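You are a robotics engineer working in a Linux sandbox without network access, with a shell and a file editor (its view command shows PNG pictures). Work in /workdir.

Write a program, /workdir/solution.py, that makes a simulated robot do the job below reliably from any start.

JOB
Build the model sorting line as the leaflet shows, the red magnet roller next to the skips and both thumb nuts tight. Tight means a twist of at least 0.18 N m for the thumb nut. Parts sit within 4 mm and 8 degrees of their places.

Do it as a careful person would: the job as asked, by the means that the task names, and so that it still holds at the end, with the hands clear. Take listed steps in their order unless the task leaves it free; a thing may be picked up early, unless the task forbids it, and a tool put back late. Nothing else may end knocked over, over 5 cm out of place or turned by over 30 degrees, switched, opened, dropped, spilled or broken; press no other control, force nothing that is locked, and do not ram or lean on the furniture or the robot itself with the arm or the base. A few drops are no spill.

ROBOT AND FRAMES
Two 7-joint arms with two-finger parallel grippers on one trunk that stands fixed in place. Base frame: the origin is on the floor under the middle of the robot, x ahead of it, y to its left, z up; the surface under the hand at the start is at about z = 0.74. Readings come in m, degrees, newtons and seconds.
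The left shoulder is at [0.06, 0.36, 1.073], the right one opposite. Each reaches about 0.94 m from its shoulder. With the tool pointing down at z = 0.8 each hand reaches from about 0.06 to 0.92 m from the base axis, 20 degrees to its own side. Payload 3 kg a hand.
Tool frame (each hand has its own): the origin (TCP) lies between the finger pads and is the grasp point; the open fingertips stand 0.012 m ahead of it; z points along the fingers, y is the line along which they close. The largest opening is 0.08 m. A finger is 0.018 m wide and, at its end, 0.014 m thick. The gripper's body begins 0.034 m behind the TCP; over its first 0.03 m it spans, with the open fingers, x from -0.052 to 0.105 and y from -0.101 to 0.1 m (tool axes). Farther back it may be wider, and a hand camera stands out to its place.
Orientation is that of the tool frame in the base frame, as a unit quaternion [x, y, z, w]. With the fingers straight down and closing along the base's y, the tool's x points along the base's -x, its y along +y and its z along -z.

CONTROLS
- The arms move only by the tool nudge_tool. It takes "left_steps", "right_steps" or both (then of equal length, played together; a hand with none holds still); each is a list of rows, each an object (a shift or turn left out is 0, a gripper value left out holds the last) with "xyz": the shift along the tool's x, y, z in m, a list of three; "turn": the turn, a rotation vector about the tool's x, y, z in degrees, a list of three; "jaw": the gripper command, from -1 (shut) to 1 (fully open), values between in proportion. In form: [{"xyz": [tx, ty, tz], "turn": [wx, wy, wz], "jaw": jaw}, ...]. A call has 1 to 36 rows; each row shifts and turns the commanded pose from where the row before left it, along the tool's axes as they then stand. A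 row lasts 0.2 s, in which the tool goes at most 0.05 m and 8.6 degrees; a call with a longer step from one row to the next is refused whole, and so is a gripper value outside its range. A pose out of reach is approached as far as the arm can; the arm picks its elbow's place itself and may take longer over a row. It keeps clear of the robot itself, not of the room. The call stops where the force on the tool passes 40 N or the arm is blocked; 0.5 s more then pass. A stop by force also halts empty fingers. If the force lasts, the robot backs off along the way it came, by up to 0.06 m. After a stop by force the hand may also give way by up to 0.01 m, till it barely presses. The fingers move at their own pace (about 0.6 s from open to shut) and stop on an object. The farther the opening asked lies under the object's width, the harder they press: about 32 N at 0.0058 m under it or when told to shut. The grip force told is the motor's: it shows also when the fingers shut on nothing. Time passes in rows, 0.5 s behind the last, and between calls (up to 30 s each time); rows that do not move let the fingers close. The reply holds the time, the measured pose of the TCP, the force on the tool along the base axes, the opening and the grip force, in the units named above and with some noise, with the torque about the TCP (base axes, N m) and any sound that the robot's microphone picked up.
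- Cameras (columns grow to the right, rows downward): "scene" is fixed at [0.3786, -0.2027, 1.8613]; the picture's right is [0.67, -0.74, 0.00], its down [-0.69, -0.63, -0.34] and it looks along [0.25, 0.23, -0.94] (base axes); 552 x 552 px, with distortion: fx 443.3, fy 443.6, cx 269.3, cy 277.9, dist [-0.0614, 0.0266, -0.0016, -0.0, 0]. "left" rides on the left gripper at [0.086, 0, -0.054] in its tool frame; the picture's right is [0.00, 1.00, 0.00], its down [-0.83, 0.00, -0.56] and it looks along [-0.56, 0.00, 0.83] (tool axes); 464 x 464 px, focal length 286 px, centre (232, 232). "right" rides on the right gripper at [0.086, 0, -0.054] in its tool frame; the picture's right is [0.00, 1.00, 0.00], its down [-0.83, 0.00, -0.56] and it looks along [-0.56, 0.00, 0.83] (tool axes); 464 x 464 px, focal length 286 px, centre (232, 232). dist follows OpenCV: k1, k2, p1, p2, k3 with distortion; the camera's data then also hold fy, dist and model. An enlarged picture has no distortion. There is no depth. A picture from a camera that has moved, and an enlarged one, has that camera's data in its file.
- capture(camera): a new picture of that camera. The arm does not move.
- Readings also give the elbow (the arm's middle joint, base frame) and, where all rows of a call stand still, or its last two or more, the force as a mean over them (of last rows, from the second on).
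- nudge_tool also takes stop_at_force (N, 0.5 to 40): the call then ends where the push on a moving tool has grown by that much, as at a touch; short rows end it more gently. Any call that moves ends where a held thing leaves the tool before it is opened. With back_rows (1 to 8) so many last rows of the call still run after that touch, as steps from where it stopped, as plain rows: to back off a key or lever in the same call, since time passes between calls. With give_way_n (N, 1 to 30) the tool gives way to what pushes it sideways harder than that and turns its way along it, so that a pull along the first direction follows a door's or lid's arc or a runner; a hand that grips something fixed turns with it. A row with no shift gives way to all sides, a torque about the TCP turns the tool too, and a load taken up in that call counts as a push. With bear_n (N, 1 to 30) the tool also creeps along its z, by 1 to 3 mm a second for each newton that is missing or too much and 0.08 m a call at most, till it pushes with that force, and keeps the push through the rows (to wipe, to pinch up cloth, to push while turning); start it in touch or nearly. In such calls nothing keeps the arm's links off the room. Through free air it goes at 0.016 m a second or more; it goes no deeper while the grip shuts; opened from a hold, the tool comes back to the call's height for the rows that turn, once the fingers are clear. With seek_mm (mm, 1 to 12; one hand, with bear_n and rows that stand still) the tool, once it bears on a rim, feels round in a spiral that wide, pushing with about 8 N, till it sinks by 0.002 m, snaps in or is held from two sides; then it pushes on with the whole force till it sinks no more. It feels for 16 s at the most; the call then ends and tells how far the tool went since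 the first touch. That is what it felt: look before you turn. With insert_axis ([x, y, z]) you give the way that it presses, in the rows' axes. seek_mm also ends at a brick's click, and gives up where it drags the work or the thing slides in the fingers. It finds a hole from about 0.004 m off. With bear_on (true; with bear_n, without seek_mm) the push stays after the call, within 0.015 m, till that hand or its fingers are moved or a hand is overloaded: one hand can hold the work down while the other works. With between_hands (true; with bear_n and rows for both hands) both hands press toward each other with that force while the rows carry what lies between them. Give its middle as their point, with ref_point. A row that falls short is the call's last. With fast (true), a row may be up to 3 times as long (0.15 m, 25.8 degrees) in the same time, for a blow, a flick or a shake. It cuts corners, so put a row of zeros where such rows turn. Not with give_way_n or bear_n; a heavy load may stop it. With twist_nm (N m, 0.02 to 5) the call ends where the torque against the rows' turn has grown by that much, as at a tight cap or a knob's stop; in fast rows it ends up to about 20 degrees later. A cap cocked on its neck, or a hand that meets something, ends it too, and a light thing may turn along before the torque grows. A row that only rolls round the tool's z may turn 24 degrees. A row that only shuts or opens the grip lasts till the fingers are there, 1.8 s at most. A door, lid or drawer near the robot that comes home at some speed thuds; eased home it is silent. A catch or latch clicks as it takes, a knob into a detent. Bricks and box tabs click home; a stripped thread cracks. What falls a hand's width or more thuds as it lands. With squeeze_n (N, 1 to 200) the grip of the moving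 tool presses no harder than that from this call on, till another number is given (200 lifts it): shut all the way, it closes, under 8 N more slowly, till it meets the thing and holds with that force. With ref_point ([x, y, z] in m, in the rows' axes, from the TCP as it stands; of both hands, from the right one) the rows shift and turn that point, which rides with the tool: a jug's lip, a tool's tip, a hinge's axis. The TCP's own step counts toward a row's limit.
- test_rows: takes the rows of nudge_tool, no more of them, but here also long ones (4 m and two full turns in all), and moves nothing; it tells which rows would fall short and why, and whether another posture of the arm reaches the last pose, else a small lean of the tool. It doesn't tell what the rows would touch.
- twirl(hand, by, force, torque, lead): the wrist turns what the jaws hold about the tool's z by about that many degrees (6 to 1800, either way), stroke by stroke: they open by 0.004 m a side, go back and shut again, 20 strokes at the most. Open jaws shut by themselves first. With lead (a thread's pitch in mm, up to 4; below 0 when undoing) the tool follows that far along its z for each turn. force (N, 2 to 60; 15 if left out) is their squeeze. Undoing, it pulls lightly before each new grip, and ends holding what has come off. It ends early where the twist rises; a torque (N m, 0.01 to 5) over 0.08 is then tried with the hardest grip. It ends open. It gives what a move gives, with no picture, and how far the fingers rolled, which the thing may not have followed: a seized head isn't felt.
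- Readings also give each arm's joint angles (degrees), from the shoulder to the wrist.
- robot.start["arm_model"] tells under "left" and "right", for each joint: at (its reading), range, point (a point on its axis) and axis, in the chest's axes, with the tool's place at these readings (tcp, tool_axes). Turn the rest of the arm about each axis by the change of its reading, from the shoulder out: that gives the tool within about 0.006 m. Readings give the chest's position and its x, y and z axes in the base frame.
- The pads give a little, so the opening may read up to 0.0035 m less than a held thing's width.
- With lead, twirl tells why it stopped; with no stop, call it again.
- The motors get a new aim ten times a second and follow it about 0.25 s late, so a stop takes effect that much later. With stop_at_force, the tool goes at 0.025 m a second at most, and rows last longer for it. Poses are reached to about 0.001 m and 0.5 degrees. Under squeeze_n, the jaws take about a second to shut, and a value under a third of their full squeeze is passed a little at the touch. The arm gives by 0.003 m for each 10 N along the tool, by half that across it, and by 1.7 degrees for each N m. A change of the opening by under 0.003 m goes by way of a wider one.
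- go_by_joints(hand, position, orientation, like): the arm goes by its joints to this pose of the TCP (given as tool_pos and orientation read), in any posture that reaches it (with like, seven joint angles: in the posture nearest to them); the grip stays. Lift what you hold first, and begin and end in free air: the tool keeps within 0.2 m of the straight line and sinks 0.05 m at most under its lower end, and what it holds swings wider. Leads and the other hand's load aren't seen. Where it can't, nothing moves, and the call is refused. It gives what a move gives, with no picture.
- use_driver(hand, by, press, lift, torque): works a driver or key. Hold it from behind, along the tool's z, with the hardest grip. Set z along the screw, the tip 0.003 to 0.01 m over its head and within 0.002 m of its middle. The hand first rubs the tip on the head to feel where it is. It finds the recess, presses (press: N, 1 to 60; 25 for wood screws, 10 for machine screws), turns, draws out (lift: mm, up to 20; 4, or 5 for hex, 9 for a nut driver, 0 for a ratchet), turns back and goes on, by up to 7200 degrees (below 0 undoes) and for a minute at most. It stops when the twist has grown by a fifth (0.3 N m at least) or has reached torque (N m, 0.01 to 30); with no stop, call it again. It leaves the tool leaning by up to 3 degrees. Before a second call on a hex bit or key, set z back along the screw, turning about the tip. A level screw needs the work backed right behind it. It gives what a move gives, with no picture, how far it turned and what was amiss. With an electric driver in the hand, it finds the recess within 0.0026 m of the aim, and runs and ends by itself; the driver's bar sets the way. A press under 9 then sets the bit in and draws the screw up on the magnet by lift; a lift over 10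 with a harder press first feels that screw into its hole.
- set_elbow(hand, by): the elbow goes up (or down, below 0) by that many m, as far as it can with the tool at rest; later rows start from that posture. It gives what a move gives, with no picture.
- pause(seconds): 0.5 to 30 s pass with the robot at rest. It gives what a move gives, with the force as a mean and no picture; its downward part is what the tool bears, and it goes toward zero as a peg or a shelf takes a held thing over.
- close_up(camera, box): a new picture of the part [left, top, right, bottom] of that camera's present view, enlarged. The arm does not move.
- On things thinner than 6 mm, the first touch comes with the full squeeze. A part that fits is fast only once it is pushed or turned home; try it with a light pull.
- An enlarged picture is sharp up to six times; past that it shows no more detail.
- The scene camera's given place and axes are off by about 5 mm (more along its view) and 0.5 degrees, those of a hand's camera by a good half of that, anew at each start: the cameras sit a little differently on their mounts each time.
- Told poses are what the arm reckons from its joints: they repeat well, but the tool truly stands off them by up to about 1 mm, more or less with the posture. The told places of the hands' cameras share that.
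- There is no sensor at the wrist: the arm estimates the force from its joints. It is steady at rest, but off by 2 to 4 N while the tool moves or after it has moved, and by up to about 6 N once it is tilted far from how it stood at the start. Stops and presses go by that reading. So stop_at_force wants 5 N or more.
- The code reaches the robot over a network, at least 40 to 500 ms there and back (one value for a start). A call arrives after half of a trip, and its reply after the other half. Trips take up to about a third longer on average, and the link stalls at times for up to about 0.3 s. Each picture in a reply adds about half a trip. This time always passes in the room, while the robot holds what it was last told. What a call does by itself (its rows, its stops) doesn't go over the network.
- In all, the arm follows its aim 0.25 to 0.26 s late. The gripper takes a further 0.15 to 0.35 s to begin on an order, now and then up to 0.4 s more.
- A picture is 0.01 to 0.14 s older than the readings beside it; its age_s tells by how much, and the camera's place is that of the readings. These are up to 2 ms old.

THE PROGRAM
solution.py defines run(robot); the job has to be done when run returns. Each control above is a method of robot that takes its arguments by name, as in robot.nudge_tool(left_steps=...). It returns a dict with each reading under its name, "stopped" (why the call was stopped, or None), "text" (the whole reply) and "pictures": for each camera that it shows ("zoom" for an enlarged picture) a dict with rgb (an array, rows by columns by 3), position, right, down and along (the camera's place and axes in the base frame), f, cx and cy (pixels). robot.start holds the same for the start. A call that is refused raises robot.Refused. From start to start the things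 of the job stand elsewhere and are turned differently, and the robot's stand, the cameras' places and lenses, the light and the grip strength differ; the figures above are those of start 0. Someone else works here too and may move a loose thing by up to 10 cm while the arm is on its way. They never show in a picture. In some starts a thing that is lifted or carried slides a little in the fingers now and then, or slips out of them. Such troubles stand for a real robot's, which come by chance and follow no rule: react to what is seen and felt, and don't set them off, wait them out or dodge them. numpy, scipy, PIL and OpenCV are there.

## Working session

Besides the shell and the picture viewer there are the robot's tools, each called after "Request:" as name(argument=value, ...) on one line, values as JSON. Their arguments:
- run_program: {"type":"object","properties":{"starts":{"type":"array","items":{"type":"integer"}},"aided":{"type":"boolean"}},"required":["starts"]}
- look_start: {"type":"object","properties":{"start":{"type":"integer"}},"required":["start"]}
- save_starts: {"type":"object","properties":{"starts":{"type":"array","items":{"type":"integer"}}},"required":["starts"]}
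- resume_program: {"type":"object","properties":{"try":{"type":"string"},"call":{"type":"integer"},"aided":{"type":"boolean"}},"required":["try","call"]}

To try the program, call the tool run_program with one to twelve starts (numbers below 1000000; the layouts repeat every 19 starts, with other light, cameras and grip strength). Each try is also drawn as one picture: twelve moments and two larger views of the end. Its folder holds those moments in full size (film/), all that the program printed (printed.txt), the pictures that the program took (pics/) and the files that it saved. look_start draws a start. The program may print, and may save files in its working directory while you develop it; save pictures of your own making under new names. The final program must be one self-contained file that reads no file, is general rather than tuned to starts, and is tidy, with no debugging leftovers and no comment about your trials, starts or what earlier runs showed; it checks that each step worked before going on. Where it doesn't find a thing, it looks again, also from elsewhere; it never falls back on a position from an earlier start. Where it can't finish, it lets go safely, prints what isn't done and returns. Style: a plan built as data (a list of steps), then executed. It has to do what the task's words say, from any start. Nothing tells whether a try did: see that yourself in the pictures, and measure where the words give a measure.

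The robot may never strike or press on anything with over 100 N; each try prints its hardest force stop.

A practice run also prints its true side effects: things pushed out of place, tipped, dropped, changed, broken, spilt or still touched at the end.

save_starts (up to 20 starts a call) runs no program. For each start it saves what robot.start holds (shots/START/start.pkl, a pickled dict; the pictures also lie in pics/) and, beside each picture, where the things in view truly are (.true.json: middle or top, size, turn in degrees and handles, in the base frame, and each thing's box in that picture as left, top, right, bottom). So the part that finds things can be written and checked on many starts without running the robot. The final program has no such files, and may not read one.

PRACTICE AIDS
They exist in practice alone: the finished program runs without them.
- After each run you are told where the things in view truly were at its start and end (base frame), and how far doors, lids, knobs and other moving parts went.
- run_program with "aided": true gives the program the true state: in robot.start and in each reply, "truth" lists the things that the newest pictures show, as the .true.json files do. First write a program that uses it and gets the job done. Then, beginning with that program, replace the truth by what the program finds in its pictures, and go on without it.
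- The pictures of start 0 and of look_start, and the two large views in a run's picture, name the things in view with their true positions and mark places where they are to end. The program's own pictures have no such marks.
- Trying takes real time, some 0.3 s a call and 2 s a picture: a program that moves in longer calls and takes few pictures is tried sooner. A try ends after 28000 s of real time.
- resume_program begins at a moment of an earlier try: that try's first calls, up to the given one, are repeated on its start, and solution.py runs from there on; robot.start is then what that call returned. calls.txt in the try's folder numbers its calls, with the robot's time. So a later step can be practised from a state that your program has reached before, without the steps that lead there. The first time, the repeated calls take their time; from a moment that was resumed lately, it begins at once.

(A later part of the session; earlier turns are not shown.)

```bash
cd /workdir && grep -v "scan" runs/015_start3/log.txt | cut -c1-170 | head -70; grep -A3 "scan" runs/015_start5/log.txt | cut -c1-420 | head -12
```

```text
[7] right mount [ 0.84  0.09  2.98 -0.29 -0.02  0.03] base [600.    33.08 763.52  -0.     0.    -0.12] 0.96
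[14] left mount [-1.42  1.03  1.17  0.06 -0.06  0.11] base [599.86  33.   763.37  -0.     0.    -0.02] 0.93
[38] TAKE left side frame [121.94 292.36  15.58] grasp [ 0. 18. 48.] x [ 0. -1.  0.] z [ 0.  0. -1.] cpu 17 real 82 sim 51.8
[41] examine side frame change [-0.53  0.59  1.09  0.83  0.2  -0.03] support 0.99
[44]   glide off [-0.04 -0.88  0.65] [-0.16  0.21  0.22] dF [ 2.4 -1.5 -0.1] 
[47] held side frame change(tool) [ 1.08  0.05  1.36 -0.2  -0.61 -0.01] support 1.0 opening 0.0078
[49] held side frame change(tool) [-0.04 -0.01 -0.03  0.24  0.26 -0.06] support 0.99 opening 0.0078
[49] base [ 0.5   0.2   0.38  0.06 -0.04  0.19] support 0.92
[51]   move 1 calls off [-0.24  0.28 -0.07] [ 0.16 -0.01 -0.17]
[52]   glide off [-0.18 -0.18  1.93] [ 0.32  0.32 -0.17] dF [-1.8 -1.4  2.9] 
[56] sight side frame off [-0.62 -2.05 -1.31] 0.6 support 0.87
[56] TAKE left side frame [178.65 291.7   14.84] grasp [ 0. 18. 48.] x [ 0. -1.  0.] z [ 0.  0. -1.] cpu 18 real 132 sim 87.2
[58] examine side frame change [-0.64  1.    0.96  0.91  0.41  0.02] support 0.99
[61]   glide off [ 0.27  0.44 -0.08] [ 0.16 -0.39 -0.16] dF [-1.   0.4  0. ] 
[64] held side frame change(tool) [-0.45  0.05  0.4   0.1  -0.73 -0.06] support 0.97 opening 0.0078
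[66] held side frame change(tool) [-1.96  0.06  1.18 -0.07 -0.69  0.  ] support 0.93 opening 0.0078
[66] base [ 0.52  0.03 -0.05  0.03 -0.02  0.06] support 0.87
[68]   move 1 calls off [-0.61  0.25  0.36] [ 0.01 -0.43 -0.37]
[69]   glide off [ 0.08 -0.51  5.06] [ 0.9  -0.04  0.28] dF [-1.7 -1.  -0.4] stopped in row 8 
[70]   press {} [ 0.2  0.  -0.1] [-4.3 -1.4  6. ] 
[71]   press {'seek_mm': 3} [-2.5 -0.4 -4.1] [-0.8  3.4  2.2] it sank and bears again, or is held from
[75] sight side frame off [-1.35  0.85  1.17] 0.5 support 0.9
[75] TAKE left red magnet roller [ 24.67 331.73  -1.94] grasp [6.  0.  3.5] x [-1.  0.  0.] z [ 0.  0. -1.] cpu 21 real 207 sim 129.3
[78] examine red magnet roller change [-0.63 -0.18 -0.06 -0.    0.52  0.  ] support 0.97
[81]   glide off [-0.59 -0.25 -0.07] [0.12 0.   0.29] dF [ 1.1  1.  -0.5] 
[85] held red magnet roller change(tool) [-0.67  0.04 -0.37 -0.02  0.07  0.23] support 0.83 opening 0.0187
[88] held red magnet roller change(tool) [ 0.08  0.01 -0.02  0.08  0.13 -0.16] support 0.74 opening 0.0187
[89] base [-0.84  0.99  0.31 -0.04  0.11  0.08] support 0.88
[91]   move 1 calls off [ 0.23 -0.29  0.38] [ 0.21 -0.13 -0.14]
[92]   glide off [ 0.94 -0.05  1.88] [-0.13  0.33 -0.14] dF [1.7 1.2 2.3] 
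[97] sight red magnet roller off [ 1.01 -0.23 -0.19] 0.6 support 0.98
[97] TAKE left black roller [ 26.13 370.78  -1.87] grasp [6.  0.  3.5] x [-1.  0.  0.] z [ 0.  0. -1.] cpu 31 real 250 sim 160.7
[100] examine black roller change [-0.63 -0.2  -0.08  0.   -0.12 -0.13] support 0.97
[103]   glide off [-0.03 -0.15  0.61] [-0.    0.27 -0.2 ] dF [ 1.8 -0.1  2. ] 
[107] held black roller change(tool) [-0.52  0.06  0.1  -0.02 -0.58 -0.2 ] support 0.94 opening 0.0186
[110] held black roller change(tool) [ 0.24 -0.02 -0.2   0.04  0.21 -0.06] support 0.73 opening 0.0186
[111] base [-0.65  0.8   0.01 -0.01 -0.04 -0.09] support 0.88
[113]   move 1 calls off [ 0.   -0.14 -0.39] [ 0.22  0.12 -0.1 ]
[114]   glide off [0.1  0.16 2.31] [-0.35  0.13  0.01] dF [-1.3 -0.1  5.6] 
[119] sight black roller off [ 0.2  -0.63  0.62] 0.6 support 0.64
[119] TAKE left black roller [ 25.07 290.75  -1.61] grasp [-6.   0.   3.5] x [-1.  0.  0.] z [ 0.  0. -1.] cpu 43 real 301 sim 202.6
[122] examine black roller change [-0.2   0.14  0.02  0.    0.45 -0.16] support 0.98
[125]   glide off [-0.68 -0.22  0.09] [ 0.34 -0.18 -0.1 ] dF [0.2 0.5 0.1] 
[129] held black roller change(tool) [-0.85  0.08  0.14 -0.04  0.2  -0.17] support 0.91 opening 0.0186
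[132] held black roller change(tool) [-0.02  0.03 -0.02 -0.03  0.06  0.09] support 0.82 opening 0.0186
[133] base [ 0.8  -0.33 -0.55  0.12 -0.02 -0.19] support 0.7
[134] SETBACK the left arm was stopped: stopped in row 15 (left hand): the arm was blocked (hand on something outside); the commanded pose is now the measured one
[137] held black roller change(tool) [ 0.04 -0.03  0.29 -0.01 -0.54 -0.  ] support 0.49 opening 0.0186
[138] base [ 0.01 -0.05  0.08 -0.01  0.02  0.29] support 0.11
[142]   move 3 calls off [ 0.38 -0.42  2.76] [-0.21 -0.74  0.04]
[143]   glide off [ 1.01 -0.34 16.46] [-0.09 -0.16 -0.07] dF [ -0.1   0.1 -17.7] stopped in row 4 
[144]   press {} [ 0.9 -0.3 -0.4] [-3.   2.4  8.9] 
[145]   press {'seek_mm': 3} [-1.5  1.4  0.6] [-2.1  0.4  2.9] it sank and bears again, or is held from
[146] SETBACK the black roller does not go in
[149] held black roller change(tool) [ 0.04  0.02 -1.13 -0.02  8.85 -0.05] support 0.59 opening 0.0189
[150] base [ 1.35  0.4  -0.03  0.    0.    0.11] support 0.1
[154]   move 3 calls off [ 0.29 -0.76  1.97] [-0.14  0.28 -0.03]
[155]   glide off [ 0.98 -1.05 17.67] [-0.14  0.17 -0.03] dF [  2.4  -0.8 -17.3] stopped in row 3 
[156]   press {} [ 0.3 -0.3  0.1] [-2.1  1.1  7.3] 
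[157]   press {'seek_mm': 3} [-0.7 -2.3 -1.3] [0.  5.9 6.2] 
[158] SETBACK the black roller does not go in
[158] SETBACK gave up
[158] Traceback (most recent call last):
  File "solution.py", line 1577, in run
    try: (globals().get('dev_run') or _run)(robot)
         ~~~~~~~~~~~~~~~~~~~~~~~~~~~~~~~~~~^^^^^^^
  File "solution.py", line 1451, in run
    job.do(step)
    ~~~~~~^^^^^^
  File "solution.py", line 1443, in do
[24] scan left 6.1s 8 pics +side frame [178.75 293.02  14.36] tilt 0; +side frame [122.7  292.96  14.65] tilt 0; +red magnet roller [ 26.66 332.83  -5.96] tilt 1; +black roller [ 25.53 212.07  -2.12] tilt 0; +black roller [ 25.51 252.05  -2.33] tilt 1; +black roller [ 25.4  292.12  -1.96] tilt 0; +black roller [ 25.39 372.35  -2.45] tilt 1
[35] scan right 5.5s 9 pics +yellow skip [  80.17 -293.14    3.27] tilt 0; +green skip [  80.54 -218.09    3.4 ] tilt 1; +feed chute [ 242.46 -293.59   24.73] tilt 0; +pillar [ 164.17 -292.94   27.29] tilt 0; +pillar [ 164.31 -352.79   27.03] tilt 0; +camera bridge [  47.23 -361.57   -1.2 ] tilt 1; +thumb nut [ -56.98 -208.13   -7.09] tilt 0; +thumb nut [ -59.   -270.97   -6.89] tilt 0
[35] TAKE left side frame [178.75 293.02  14.36] grasp [ 0. 18. 48.] x [ 0. -1.  0.] z [ 0.  0. -1.] cpu 16 real 76 sim 39.5
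[38] scan left 1.0s 1 pics ?side frame [122.7  292.96  14.65] tilt 0
[38] examine side frame change [ 0.61  0.42  1.71  0.84 -0.57 -0.04] support 0.99
[41]   glide off [ 0.18  0.04 -0.05] [-0.04 -0.3  -0.08] dF [ 0.  -0.1  0. ] 
[44] held side frame change(tool) [-0.08  0.05 -0.09  0.26 -0.51 -0.08] support 0.99 opening 0.0078
--
[56] scan left 0.7s 2 pics +side frame [121.62 291.89  13.67] tilt 0
[56] TAKE left side frame [121.62 291.89  13.67] grasp [ 0. 18. 48.] x [ 0. -1.  0.] z [ 0.  0. -1.] cpu 20 real 134 sim 85.1
[58] examine side frame change [ 0.76  0.84  1.31  0.92  0.24 -0.21] support 1.0
[61]   glide off [-0.15 -0.73 -0.22] [-0.29  0.24 -0.09] dF [-0.5  0.  -1. ] 
```

View /workdir/runs/015_start3/film.png

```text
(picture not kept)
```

```bash
cd /workdir && ls && wc -l src/*.py dev/*.py && cat mk.sh
```

```text
__pycache__
dev
mk.sh
pics
runs
shots
solution.py
src
start0
work
    17 src/00_head.py
   235 src/10_geometry.py
   194 src/20_shapes.py
   265 src/30_vision.py
   208 src/40_arm.py
   172 src/50_bench.py
   117 src/60_planner.py
   243 src/70_job.py
    93 dev/ba.py
     8 dev/ba1.py
    26 dev/ba2.py
    18 dev/ba3.py
    21 dev/ba4.py
    14 dev/ba5.py
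    20 dev/col.py
    39 dev/dv.py
   128 dev/hooks.py
     9 dev/hv.py
    18 dev/m0.py
     7 dev/mj.py
    18 dev/mkdata.py
    14 dev/mont.py
    30 dev/ortho.py
    13 dev/r_data.py
     4 dev/r_survey.py
    14 dev/r_x.py
    18 dev/t_base.py
    33 dev/t_cal2.py
    17 dev/t_calib.py
    17 dev/t_dbg.py
    40 dev/t_det.py
    23 dev/t_scan.py
    13 dev/t_show.py
    41 dev/x1.py
    63 dev/xlib.py
  2210 total
#!/bin/bash
# mk.sh [extra dev files]: builds solution.py with hooks; "mk.sh final" builds it without
cd /workdir
if [ "$1" = final ]; then cat src/[0-9]*.py > solution.py; else cat src/[0-9]*.py dev/hooks.py "$@" > solution.py; fi
python3 -m py_compile solution.py
```

```bash
cd /workdir && cat src/00_head.py src/10_geometry.py src/20_shapes.py
```

```text
"""Builds the model sorting line.

Each part is found by fitting its shape to the hand cameras' pictures, taken with a grasp that
suits both where it lies and where it goes, measured again in the fingers, and set into its
place under a force limit. The order of work is the leaflet's, listed in PLAN.
"""

import functools
import itertools
from typing import NamedTuple

import cv2
import numpy as np
from scipy.optimize import least_squares
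from scipy.spatial import ConvexHull, cKDTree
from scipy.spatial.transform import Rotation

# ---------------------------------------------------------------------------
# Geometry
# ---------------------------------------------------------------------------

MM = 0.001
X, Y, Z = np.eye(3)


def pose(position=(0, 0, 0), rotation=None):
    """A rigid motion as a 4 x 4 matrix."""
    result = np.eye(4)
    result[:3, 3] = position
    if rotation is not None:
        result[:3, :3] = rotation
    return result


def shift(x=0.0, y=0.0, z=0.0):
    """A translation given in mm."""
    return pose(np.array([x, y, z]) * MM)


def turn(axis, degrees):
    return pose(rotation=Rotation.from_rotvec(unit(axis) * np.radians(degrees)).as_matrix())


def inverse(motion):
    return pose(-motion[:3, :3].T @ motion[:3, 3], motion[:3, :3].T)


def moved(motion, points):
    return np.asarray(points) @ motion[:3, :3].T + motion[:3, 3]


def from_twist(twist):
    return pose(twist[:3], Rotation.from_rotvec(twist[3:]).as_matrix())


def to_twist(motion):
    return np.r_[motion[:3, 3], Rotation.from_matrix(motion[:3, :3]).as_rotvec()]


def unit(vectors):
    vectors = np.asarray(vectors, float)
    return vectors / np.maximum(np.linalg.norm(vectors, axis=-1, keepdims=True), 1e-12)


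def angle_between(a, b):
    return float(np.degrees(np.arccos(np.clip(unit(a) @ unit(b), -1, 1))))


def gap(a, b):
    """Distance (m) and turn (degrees) between two poses."""
    twist = to_twist(inverse(a) @ b)
    return float(np.linalg.norm(twist[:3])), float(np.degrees(np.linalg.norm(twist[3:])))


def turned_about(motion, rotation, centre=None):
    """The pose after a base-frame rotation about a point, by default its own origin."""
    centre = motion[:3, 3] if centre is None else centre
    return pose(centre) @ rotation @ pose(-centre) @ motion


def aligning(a, b):
    """The smallest rotation that takes direction a to direction b."""
    axis = np.cross(a, b)
    if np.linalg.norm(axis) < 1e-9:
        axis = np.cross(a, X if abs(unit(a)[0]) < 0.9 else Y)
    return turn(axis, angle_between(a, b))


def lifted(motion, mm):
    return shift(z=mm) @ motion


def wrapped(degrees):
    return (degrees + 180) % 360 - 180


def ramp(values, zero, one):
    return np.clip((values - zero) / (one - zero), 0, 1)


def firmness(mm, degrees, frame=np.eye(4)):
    """The inverse covariance of a pose that may be off so far along and about the axes of a frame on it."""
    back = inverse(frame)
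    carry = np.kron(np.eye(2), back[:3, :3])
    carry[:3, 3:] = np.cross(back[:3, 3], back[:3, :3].T).T
    carry /= np.r_[np.broadcast_to(mm, 3) * MM, np.radians(np.broadcast_to(degrees, 3))][:, None]
    return carry.T @ carry


class Solid:
    """A convex piece of a thing, made from corner points given in mm."""

    def __init__(self, corners, paint=None):
        corners = np.asarray(corners, float) * MM
        hull = ConvexHull(corners)
        self.paint = paint
        self.corners = corners[hull.vertices]
        self.planes = hull.equations[np.unique(hull.equations.round(5), axis=0, return_index=True)[1]]
        self.triangles = corners[hull.simplices]
        self.edges = []
        for face, neighbours in enumerate(hull.neighbors):
            for opposite, other in enumerate(neighbours):
                normals = hull.equations[[face, other], :3]
                if other > face and normals[0] @ normals[1] < 0.99999:
                    self.edges.append((*corners[np.delete(hull.simplices[face], opposite)], *normals))

    def blocks(self, eye, points):
        """Which of the straight lines from the eye to the points pass through the solid."""
        near = self.planes[:, :3] @ eye + self.planes[:, 3]
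        far = points @ self.planes[:, :3].T + self.planes[:, 3]
        with np.errstate(divide="ignore", invalid="ignore"):
            crossing = near / (near - far)
        enter = np.where(near > 0, np.where(far < 0, crossing, 2), 0).max(axis=1)
        leave = np.where((near <= 0) & (far > 0), crossing, 1).min(axis=1)
        return enter < leave

    def skin(self):
        """Points that cover the surface."""
        patches, spacing = [], 3 * MM
        for triangle in self.triangles:
            sides = np.linalg.norm(triangle - np.roll(triangle, 1, axis=0), axis=1)
            a, b, apex = np.roll(triangle, 1 - sides.argmin(), axis=0)
            for level in np.linspace(0, 1, int(sides.max() / spacing) + 2):
                across = np.linspace(0, 1, int(sides.min() * level / spacing) + 2)[:, None]
                patches.append(apex + level * (a + across * (b - a) - apex))
        points = np.vstack([self.corners] + patches)
        return points[np.unique(np.round(points / (0.7 * spacing)).astype(int), axis=0, return_index=True)[1]]


def box(xs, ys, zs, paint=None, radius=0.0):
    """A box between the given limits, its edges rounded by the radius."""
    ball = unit([d for d in itertools.product((0, 0.4, 1), repeat=3) if max(d) == 1]) if radius else np.zeros((1, 3))
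    corners = []
    for sides in itertools.product((0, 1), repeat=3):
        outward = np.array(sides) * 2 - 1
        corner = np.array([sorted(limits)[side] for limits, side in zip((xs, ys, zs), sides)])
        corners.append(corner + (ball - 1) * outward * radius)
    return Solid(np.vstack(corners), paint)


def extruded(outline, axis, limits, paint=None):
    """A convex outline in the two other axes, drawn out along one axis."""
    return Solid([np.insert(np.array(point, float), axis, limit) for point in outline for limit in limits], paint)


def circle(radius, centre=(0, 0), sides=32):
    angles = np.arange(sides) * 2 * np.pi / sides
    return np.c_[np.cos(angles), np.sin(angles)] * radius + centre


def rectangle(xs, ys):
    return np.array([(xs[0], ys[0]), (xs[1], ys[0]), (xs[1], ys[1]), (xs[0], ys[1])], float)


def lathed(profile, axis=2, centre=(0, 0), paint=None, sides=32):
    """A convex body of revolution from (radius, height) pairs."""
    return Solid([np.insert(point, axis, height) for radius, height in profile
                  for point in circle(radius, centre, sides)], paint)


class Shape:
    """A thing's solids, and sample points on the edges that a camera can find.

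    Outline samples lie between two faces of a painted solid. Rim samples lie round an
    opening (outline, height, facing up or down) whose inside looks darker than its face.
    Steps are edges (two ends, two normals) behind which the same paint lies in shade.
    A hollow thing has a body of its own, which the fingers have to keep clear of.
    """

    def __init__(self, solids, openings=(), body=None, steps=(), spacing=1.5 * MM):
        self.solids, self.body = solids, body or solids
        self.corners = np.vstack([solid.corners for solid in solids])
        self.centre = (self.corners.min(axis=0) + self.corners.max(axis=0)) / 2
        self.radius = np.linalg.norm(self.corners - self.centre, axis=1).max()
        edges = [(*edge, solid.paint) for solid in solids if solid.paint for edge in solid.edges]
        edges += [(*edge, "step") for edge in steps]
        for outline, height, facing in openings:
            points = np.c_[outline, np.full(len(outline), height)] * MM
            for a, b in zip(points, np.roll(points, -1, axis=0)):
                edges.append((a, b, Z * facing, unit(np.cross(b - a, Z)), "rim"))
        rows, paints = [], []
        for a, b, first, second, paint in edges:
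            length = np.linalg.norm(b - a)
            count = max(1, round(length / spacing))
            for fraction in (np.arange(count) + 0.5) / count:
                rows.append(np.r_[a + fraction * (b - a), (b - a) / length, first, second, length / count])
                paints.append(paint)
        rows = np.array(rows).reshape(-1, 13)
        self.points, self.tangents, self.first, self.second = np.split(rows[:, :12], 4, axis=1)
        self.lengths, self.paints = rows[:, 12], np.array(paints)

    def blocks(self, eye, points, paint=None):
        hit = np.zeros(len(points), bool)
        rays = points - eye
        along = np.clip((self.centre - eye) @ rays.T / (rays * rays).sum(axis=1), 0, 1)
        close = np.linalg.norm(eye + along[:, None] * rays - self.centre, axis=1) < self.radius
        if close.any():
            for solid in self.solids:
                if paint is None or solid.paint == paint:
                    hit[close] |= solid.blocks(eye, points[close])
        return hit


class Obstacles:
    """Placed shapes that a moving one is to keep clear of."""

    def __init__(self, items):
        solids = [(solid, place) for shape, place in items for solid in shape.body]
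        self.planes = [solid.planes @ inverse(place) for solid, place in solids]
        corners = [moved(place, solid.corners) for solid, place in solids]
        self.low = np.array([points.min(axis=0) for points in corners]).reshape(-1, 3)
        self.high = np.array([points.max(axis=0) for points in corners]).reshape(-1, 3)

    def clearance(self, items, enough):
        """The least gap (m) to the placed shapes, counted up to enough."""
        least = enough
        for solid, place in ((solid, place) for shape, place in items for solid in shape.body):
            corners = moved(place, solid.corners)
            near = (self.low < corners.max(axis=0) + least) & (self.high > corners.min(axis=0) - least)
            near = np.flatnonzero(near.all(axis=1))
            skin = moved(place, solid.skin) if len(near) else None
            for index in near:
                points = skin[((skin > self.low[index] - least) & (skin < self.high[index] + least)).all(axis=1)]
                if len(points):
                    planes = self.planes[index]
                    least = min(least, (points @ planes[:, :3].T + planes[:, 3]).max(axis=1).min())
                if least <= 0:
                    return 0.0
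        return least


# ---------------------------------------------------------------------------
# The gripper and the kit (sizes in mm)
# ---------------------------------------------------------------------------

COLOURS = {
    "blue": (22, 52, 112), "teal": (10, 125, 120), "green": (45, 120, 30), "yellow": (200, 155, 10),
    "orange": (215, 105, 12), "red": (190, 35, 25), "black": (30, 30, 30), "white": (180, 166, 147),
    "slate": (80, 87, 92), "wood": (194, 160, 109),
}

DOWN = np.diag([-1.0, 1.0, -1.0, 1.0])
NOMINAL_MOUNT = shift(86, 0, -53.7) @ turn(Y, -34.22) @ turn(Z, 90)
WIDEST = 80 * MM

PAD_SIDE = [(side * x, z) for side in (-1, 1) for x, z in ((9, -5), (9, 8), (8.4, 10.1), (7, 11.5), (5, 12))]
OPEN_PADS = Shape([extruded(PAD_SIDE, 1, (side * 40, side * 49.5), "black") for side in (-1, 1)], spacing=0.7 * MM)
SHANK = Solid([(x, y, z) for half, ys, z in ((9.5, (8, 14), -4), (10.5, (13, 25.5), -25), (10.5, (13, 25.5), -35))
               for x in (-half, half) for y in ys])
FINGER = Shape([extruded(PAD_SIDE, 1, (0, 14)), SHANK])
HAND = Shape([
    box((-20, 20), (-103, 103), (-108, -34)),
    box((-52, -20), (-17, 17), (-81, -43)),
    extruded([(110, -67), (95, -46), (72, -61), (87, -82)], 1, (-13, 13)),
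    extruded([(20, -102), (20, -90), (80, -66), (84, -76)], 1, (-5, 5)),
    box((-45, 45), (-105, 105), (-152, -105)),
    lathed([(46, -105), (65, -150), (65, -290)], sides=12),
])


def fingers(tool, opening):
    return [(FINGER, tool @ turn(Z, side) @ pose(Y * opening / 2)) for side in (0, 180)]


# The base's own frame lies in the middle of its top, with y toward the chute's end.
SLOT_X, SLOT_Y, SKIP_X, SKIP_Y, CHUTE_Y, STUD_X, STUD_Y = 34, 7, 33, -125, 129, 56, 25
RECESS, STUD_TOP, BOARD_TOP, TABLE_TOP = 10, 107.7, -15, -23
NOTCH_PITCH, NOTCH_FLOOR, FRAME_TOP, PILLAR_TOP, BRIDGE_TOP = 36, 45, 56, 85, 8
SIDES = (1, -1)

RECESSES = {(0, CHUTE_Y): (15.55, 15.55), **{(side * SLOT_X, SLOT_Y): (4.5, 90.6) for side in SIDES},
            **{(side * SKIP_X, SKIP_Y): (28, 23) for side in SIDES}}


@functools.cache
def base_shape(filled=()):
    """The base, without the rims of the recesses that are filled."""
    studs = [lathed([(3, 0), (3, STUD_TOP - 1.5), (1.7, STUD_TOP)], centre=(side * STUD_X, STUD_Y), paint="steel", sides=24)
             for side in SIDES]
    rims = [(rectangle((-a, a), (-b, b)) + centre, 0, 1) for centre, (a, b) in RECESSES.items() if centre not in filled]
    return Shape([box((-72, 72), (-155, 155), (BOARD_TOP, 0), "slate"), *studs], rims, spacing=2.5 * MM)


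BASE = base_shape()

# The kit's board holds the base between stops, so its holders have fixed places in that frame.
TABLE = Shape([box((-450, 450), (-800, 800), (TABLE_TOP - 30, TABLE_TOP))])
BOARD = Shape([box((-91, 210), (-393, 407), (TABLE_TOP, BOARD_TOP))])
HOLDERS = Shape(
    [box(xs, ys, (BOARD_TOP, top)) for xs, ys, top in (
        ((106, 195), (193, 391), -3), ((-12, -4), (190, 393), 0), ((54, 62), (190, 393), 0),
        ((136, 187), (-243, -192), -5), ((6, 14), (-382, -338), -7), ((76, 84), (-382, -338), -7))]
    + [box((x * 50, x * 81), (y * 135, y * 164), (BOARD_TOP, -7)) for x in SIDES for y in SIDES])
LABEL = Shape([box((-83, -65), (284, 393), (BOARD_TOP, BOARD_TOP + 0.2))])
LEAFLET = Shape([extruded([(228, TABLE_TOP), (228, -18), (262, 0), (385, 245), (440, TABLE_TOP)], 1, (-160, 235))])


class Grasp(NamedTuple):
    tool: np.ndarray  # the tool's pose in the part's frame
    width: float
    cost: float


def pinches(points, closing, width, approach=-Z, cost=0.0, pitches=(0, 12, 25, 38, 47)):
    """Grasps at the points, either way round and pitched about the line on which the fingers close."""
    axes = np.c_[np.cross(closing, approach), closing, approach]
    return [Grasp(pose(np.array(point) * MM, axes) @ turn(Z, flip) @ shift(z=4) @ turn(Y, pitch) @ shift(z=-4),
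                  width * MM, cost + abs(pitch) / 40)
            for point in points for flip in (0, 180) for pitch in sorted({*pitches, *(-p for p in pitches)})]


def turns(axis, count, centre=(0, 0, 0)):
    return [shift(*centre) @ turn(axis, 360 * k / count) @ inverse(shift(*centre)) for k in range(count)]


class Kind:
    """A kind of part: how it looks, may lie and may be held.

    Twins are the motions that leave it looking the same, rests the directions in its own
    frame that may point up, and spindle is the axis of a round part.
    """

    def __init__(self, name, shape, twins, rests, grasps, spindle=None):
        self.name, self.shape, self.twins, self.grasps, self.spindle = name, shape, np.array(twins), grasps, spindle
        self.paint = shape.solids[0].paint
        self.rests = [unit(up) for up in rests]

    def resting(self, attitude, spot):
        """The part's pose, turned so, with its middle over the spot and its lowest point as high."""
        middle, lowest = moved(attitude, self.shape.centre), moved(attitude, self.shape.corners)[:, 2].min()
        return pose(spot - np.r_[middle[:2], lowest]) @ attitude

    def off_rest(self, place):
        """By how many degrees a pose is tilted from the nearest way of lying."""
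        ups = np.vstack([self.twins[:, :3, :3] @ up for up in self.rests])
        return angle_between(ups[np.argmax(ups @ place[2, :3])], place[2, :3])

    def righted(self, place):
        """The same pose; a round part that is lying is rolled so that its z or y faces up."""
        if self.spindle is None or abs(place[2, :3] @ self.spindle) > 0.9:
            return place
        up = place[2, :3] - self.spindle * (place[2, :3] @ self.spindle)
        return place @ aligning(Y if self.spindle @ Z else Z, up)

    def nearest_twin(self, place, aim):
        """The twin of the aim that lies closest to a pose."""
        twins = aim @ self.twins
        aim = twins[np.einsum("kij,ij->k", twins[:, :3, :3], place[:3, :3]).argmax()]
        if self.spindle is not None:
            aim = aim @ from_twist(np.r_[0, 0, 0, self.spindle * (to_twist(inverse(aim) @ place)[3:] @ self.spindle)])
        return aim

    def off_seat(self, place, seat):
        """How far (m) and by how many degrees a pose is from a seat."""
        seat = self.nearest_twin(place, seat)
        return np.linalg.norm(moved(place, self.shape.centre) - moved(seat, self.shape.centre)), gap(place, seat)[1]


def frame_shape():
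    cuts = [-90] + [k * NOTCH_PITCH + side * 3.75 for k in range(-2, 3) for side in (-1, 1)] + [90]
    teeth = []
    for a, b in zip(cuts[::2], cuts[1::2]):
        tops = [(y - np.sign(y - (a + b) / 2) * 1.9 * (abs(y) < 90), FRAME_TOP) for y in (a, b)]
        outline = tops + [(y, z) for y in (a, b) for z in (NOTCH_FLOOR - 1, FRAME_TOP - 2.5)]
        teeth.append(extruded(outline, 0, (-3.85, 3.85), "blue"))
    steps = [(a * (0.7, 1, 1), b * (0.7, 1, 1), *normals) for tooth in teeth for a, b, *normals in tooth.edges
             if a[0] != b[0] and a[2] > (FRAME_TOP - 3) * MM and abs(a[1]) < 85 * MM]
    return Shape([box((-3.85, 3.85), (-90, 90), (0, NOTCH_FLOOR), "blue")] + teeth, steps=steps, spacing=1 * MM)


def roller(name, paint):
    drum = lathed([(9.1, -28), (10, -27.1), (10, 27.1), (9.1, 28)], 0, paint=paint)
    axles = [lathed([(2.8, side * 28), (2.8, side * 41)], 0, paint="steel", sides=16) for side in SIDES]
    grasps = pinches([(0, 0, 3.5), (6, 0, 3.5)], Y, 20, pitches=(0, 12)) + pinches([(-6, 0, 3.5)], Y, 20, pitches=(0, 12))
    return Kind(name, Shape([drum] + axles), [a @ b for a in turns(X, 36) for b in turns(Z, 2)], [Z], grasps, X)


def skip(name, paint):
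    levels = ((25.2, 20.4, 2.6, 0), (26.75, 21.9, 4.2, 1.6), (27.1, 22, 4.2, 39.3), (26.4, 21.3, 3.5, 40))
    hull = Solid([(*(point + np.sign(point.round(6)) * (a - radius, b - radius)), z) for a, b, radius, z in levels
                  for point in moved(turn(Z, 9), np.c_[circle(radius, sides=20), np.zeros(20)])[:, :2]], paint)
    walls = ([box((side * 24.2, side * 27), (-22, 22), (0, 40)) for side in SIDES]
             + [box((-27, 27), (side * 19.3, side * 22), (0, 40)) for side in SIDES] + [box((-27, 27), (-22, 22), (0, 3))])
    grasps = (pinches([(0, 0, 36)], Y, 44) + pinches([(0, 0, 36)], X, 54)
              + pinches([(0, 20.65, 37)], Y, 2.7, cost=0.3, pitches=(0, 12, 25))
              + pinches([(25.6, 0, 37)], X, 2.8, cost=0.3, pitches=(0, 12, 25)))
    return Kind(name, Shape([hull], [(rectangle((-24.2, 24.2), (-19.3, 19.3)), 40, 1)], walls),
                turns(Z, 2), [Z, X, Y, -Z], grasps)


BASE_PLATE = Kind("base", BASE, turns(Z, 1), [Z], [])
FRAME = Kind("side frame", frame_shape(), turns(Z, 2), [Z, X],
             [grasp for y in (18, 45, 54, 64) for grasp in pinches([(0, y, 48)], X, 8, cost=y / 200, pitches=(0, 12))])
ROLLER, MAGNET_ROLLER = roller("black roller", "black"), roller("red magnet roller", "red")
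YELLOW_SKIP, GREEN_SKIP = skip("yellow skip", "yellow"), skip("green skip", "green")
CHUTE = Kind(
    "feed chute",
    Shape([box((-14.9, 14.9), (-14.9, 14.9), (0, 62.5), "orange", 1),
           extruded([(25.8, 62.3), (25.8, 86), (-29.7, 63.8), (-29.7, 62.3)], 0, (-22, 22), "orange")]
          + [extruded([(25.8, 62.3), (25.8, 98.7), (-29.7, 77), (-29.7, 62.3)], 0, (side * 22, side * 25), "orange")
             for side in SIDES]),
    turns(Z, 1), [Z, (1, 0, 0.16), (-1, 0, 0.16), (0, -1, 0.17), (0, 1, 0.24), (0, 0.39, -1)],
    pinches([(0, 2, 79), (0, 12, 82)], X, 50))
PILLAR = Kind(
    "pillar",
    Shape([lathed([(10, 0), (10, PILLAR_TOP)], paint="white")],
          [(circle(3.5, sides=16), PILLAR_TOP, 1), (circle(3.5, sides=16), 0, -1)]),
    [a @ b for a in turns(Z, 24) for b in turns(X, 2, (0, 0, PILLAR_TOP / 2))], [Z, Y],
    pinches([(0, 0, 81)], X, 20), Z)
BRIDGE = Kind(
    "camera bridge",
    Shape([box((-70, 70), (-12.9, 12.9), (0, BRIDGE_TOP), "teal"), box((-17, 17), (-12, 12), (BRIDGE_TOP, 26), "black", 3),
           lathed([(7, 0), (7, -4), (6, -5)], paint="black", sides=24)],
          [(circle(3.85, (side * STUD_X, 0), 16), height, facing) for side in SIDES
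           for height, facing in ((BRIDGE_TOP, 1), (0, -1))]),
    turns(Z, 2), [Z, Y, -Z],
    pinches([(0, 0, 22)], Y, 24) + pinches([(0, 0, 22)], X, 34))
NUT = Kind(
    "thumb nut",
    Shape([lathed([(15, 4.5), (15, 16)], paint="black", sides=12), lathed([(7, 0), (7, 4.5)], paint="black", sides=24)],
          [(circle(3.35, sides=16), 16, 1), (circle(3.35, sides=16), 0, -1)], spacing=1 * MM),
    turns(Z, 12), [Z, (0.55, 0.15, 0.82), (0.97, 0.26, 0), -Z],
    pinches([(0, 0, 16.5)], turn(Z, 15)[:3, 1], 29) + pinches([(0, 0, 20)], turn(Z, 15)[:3, 1], 29, cost=0.4))
```

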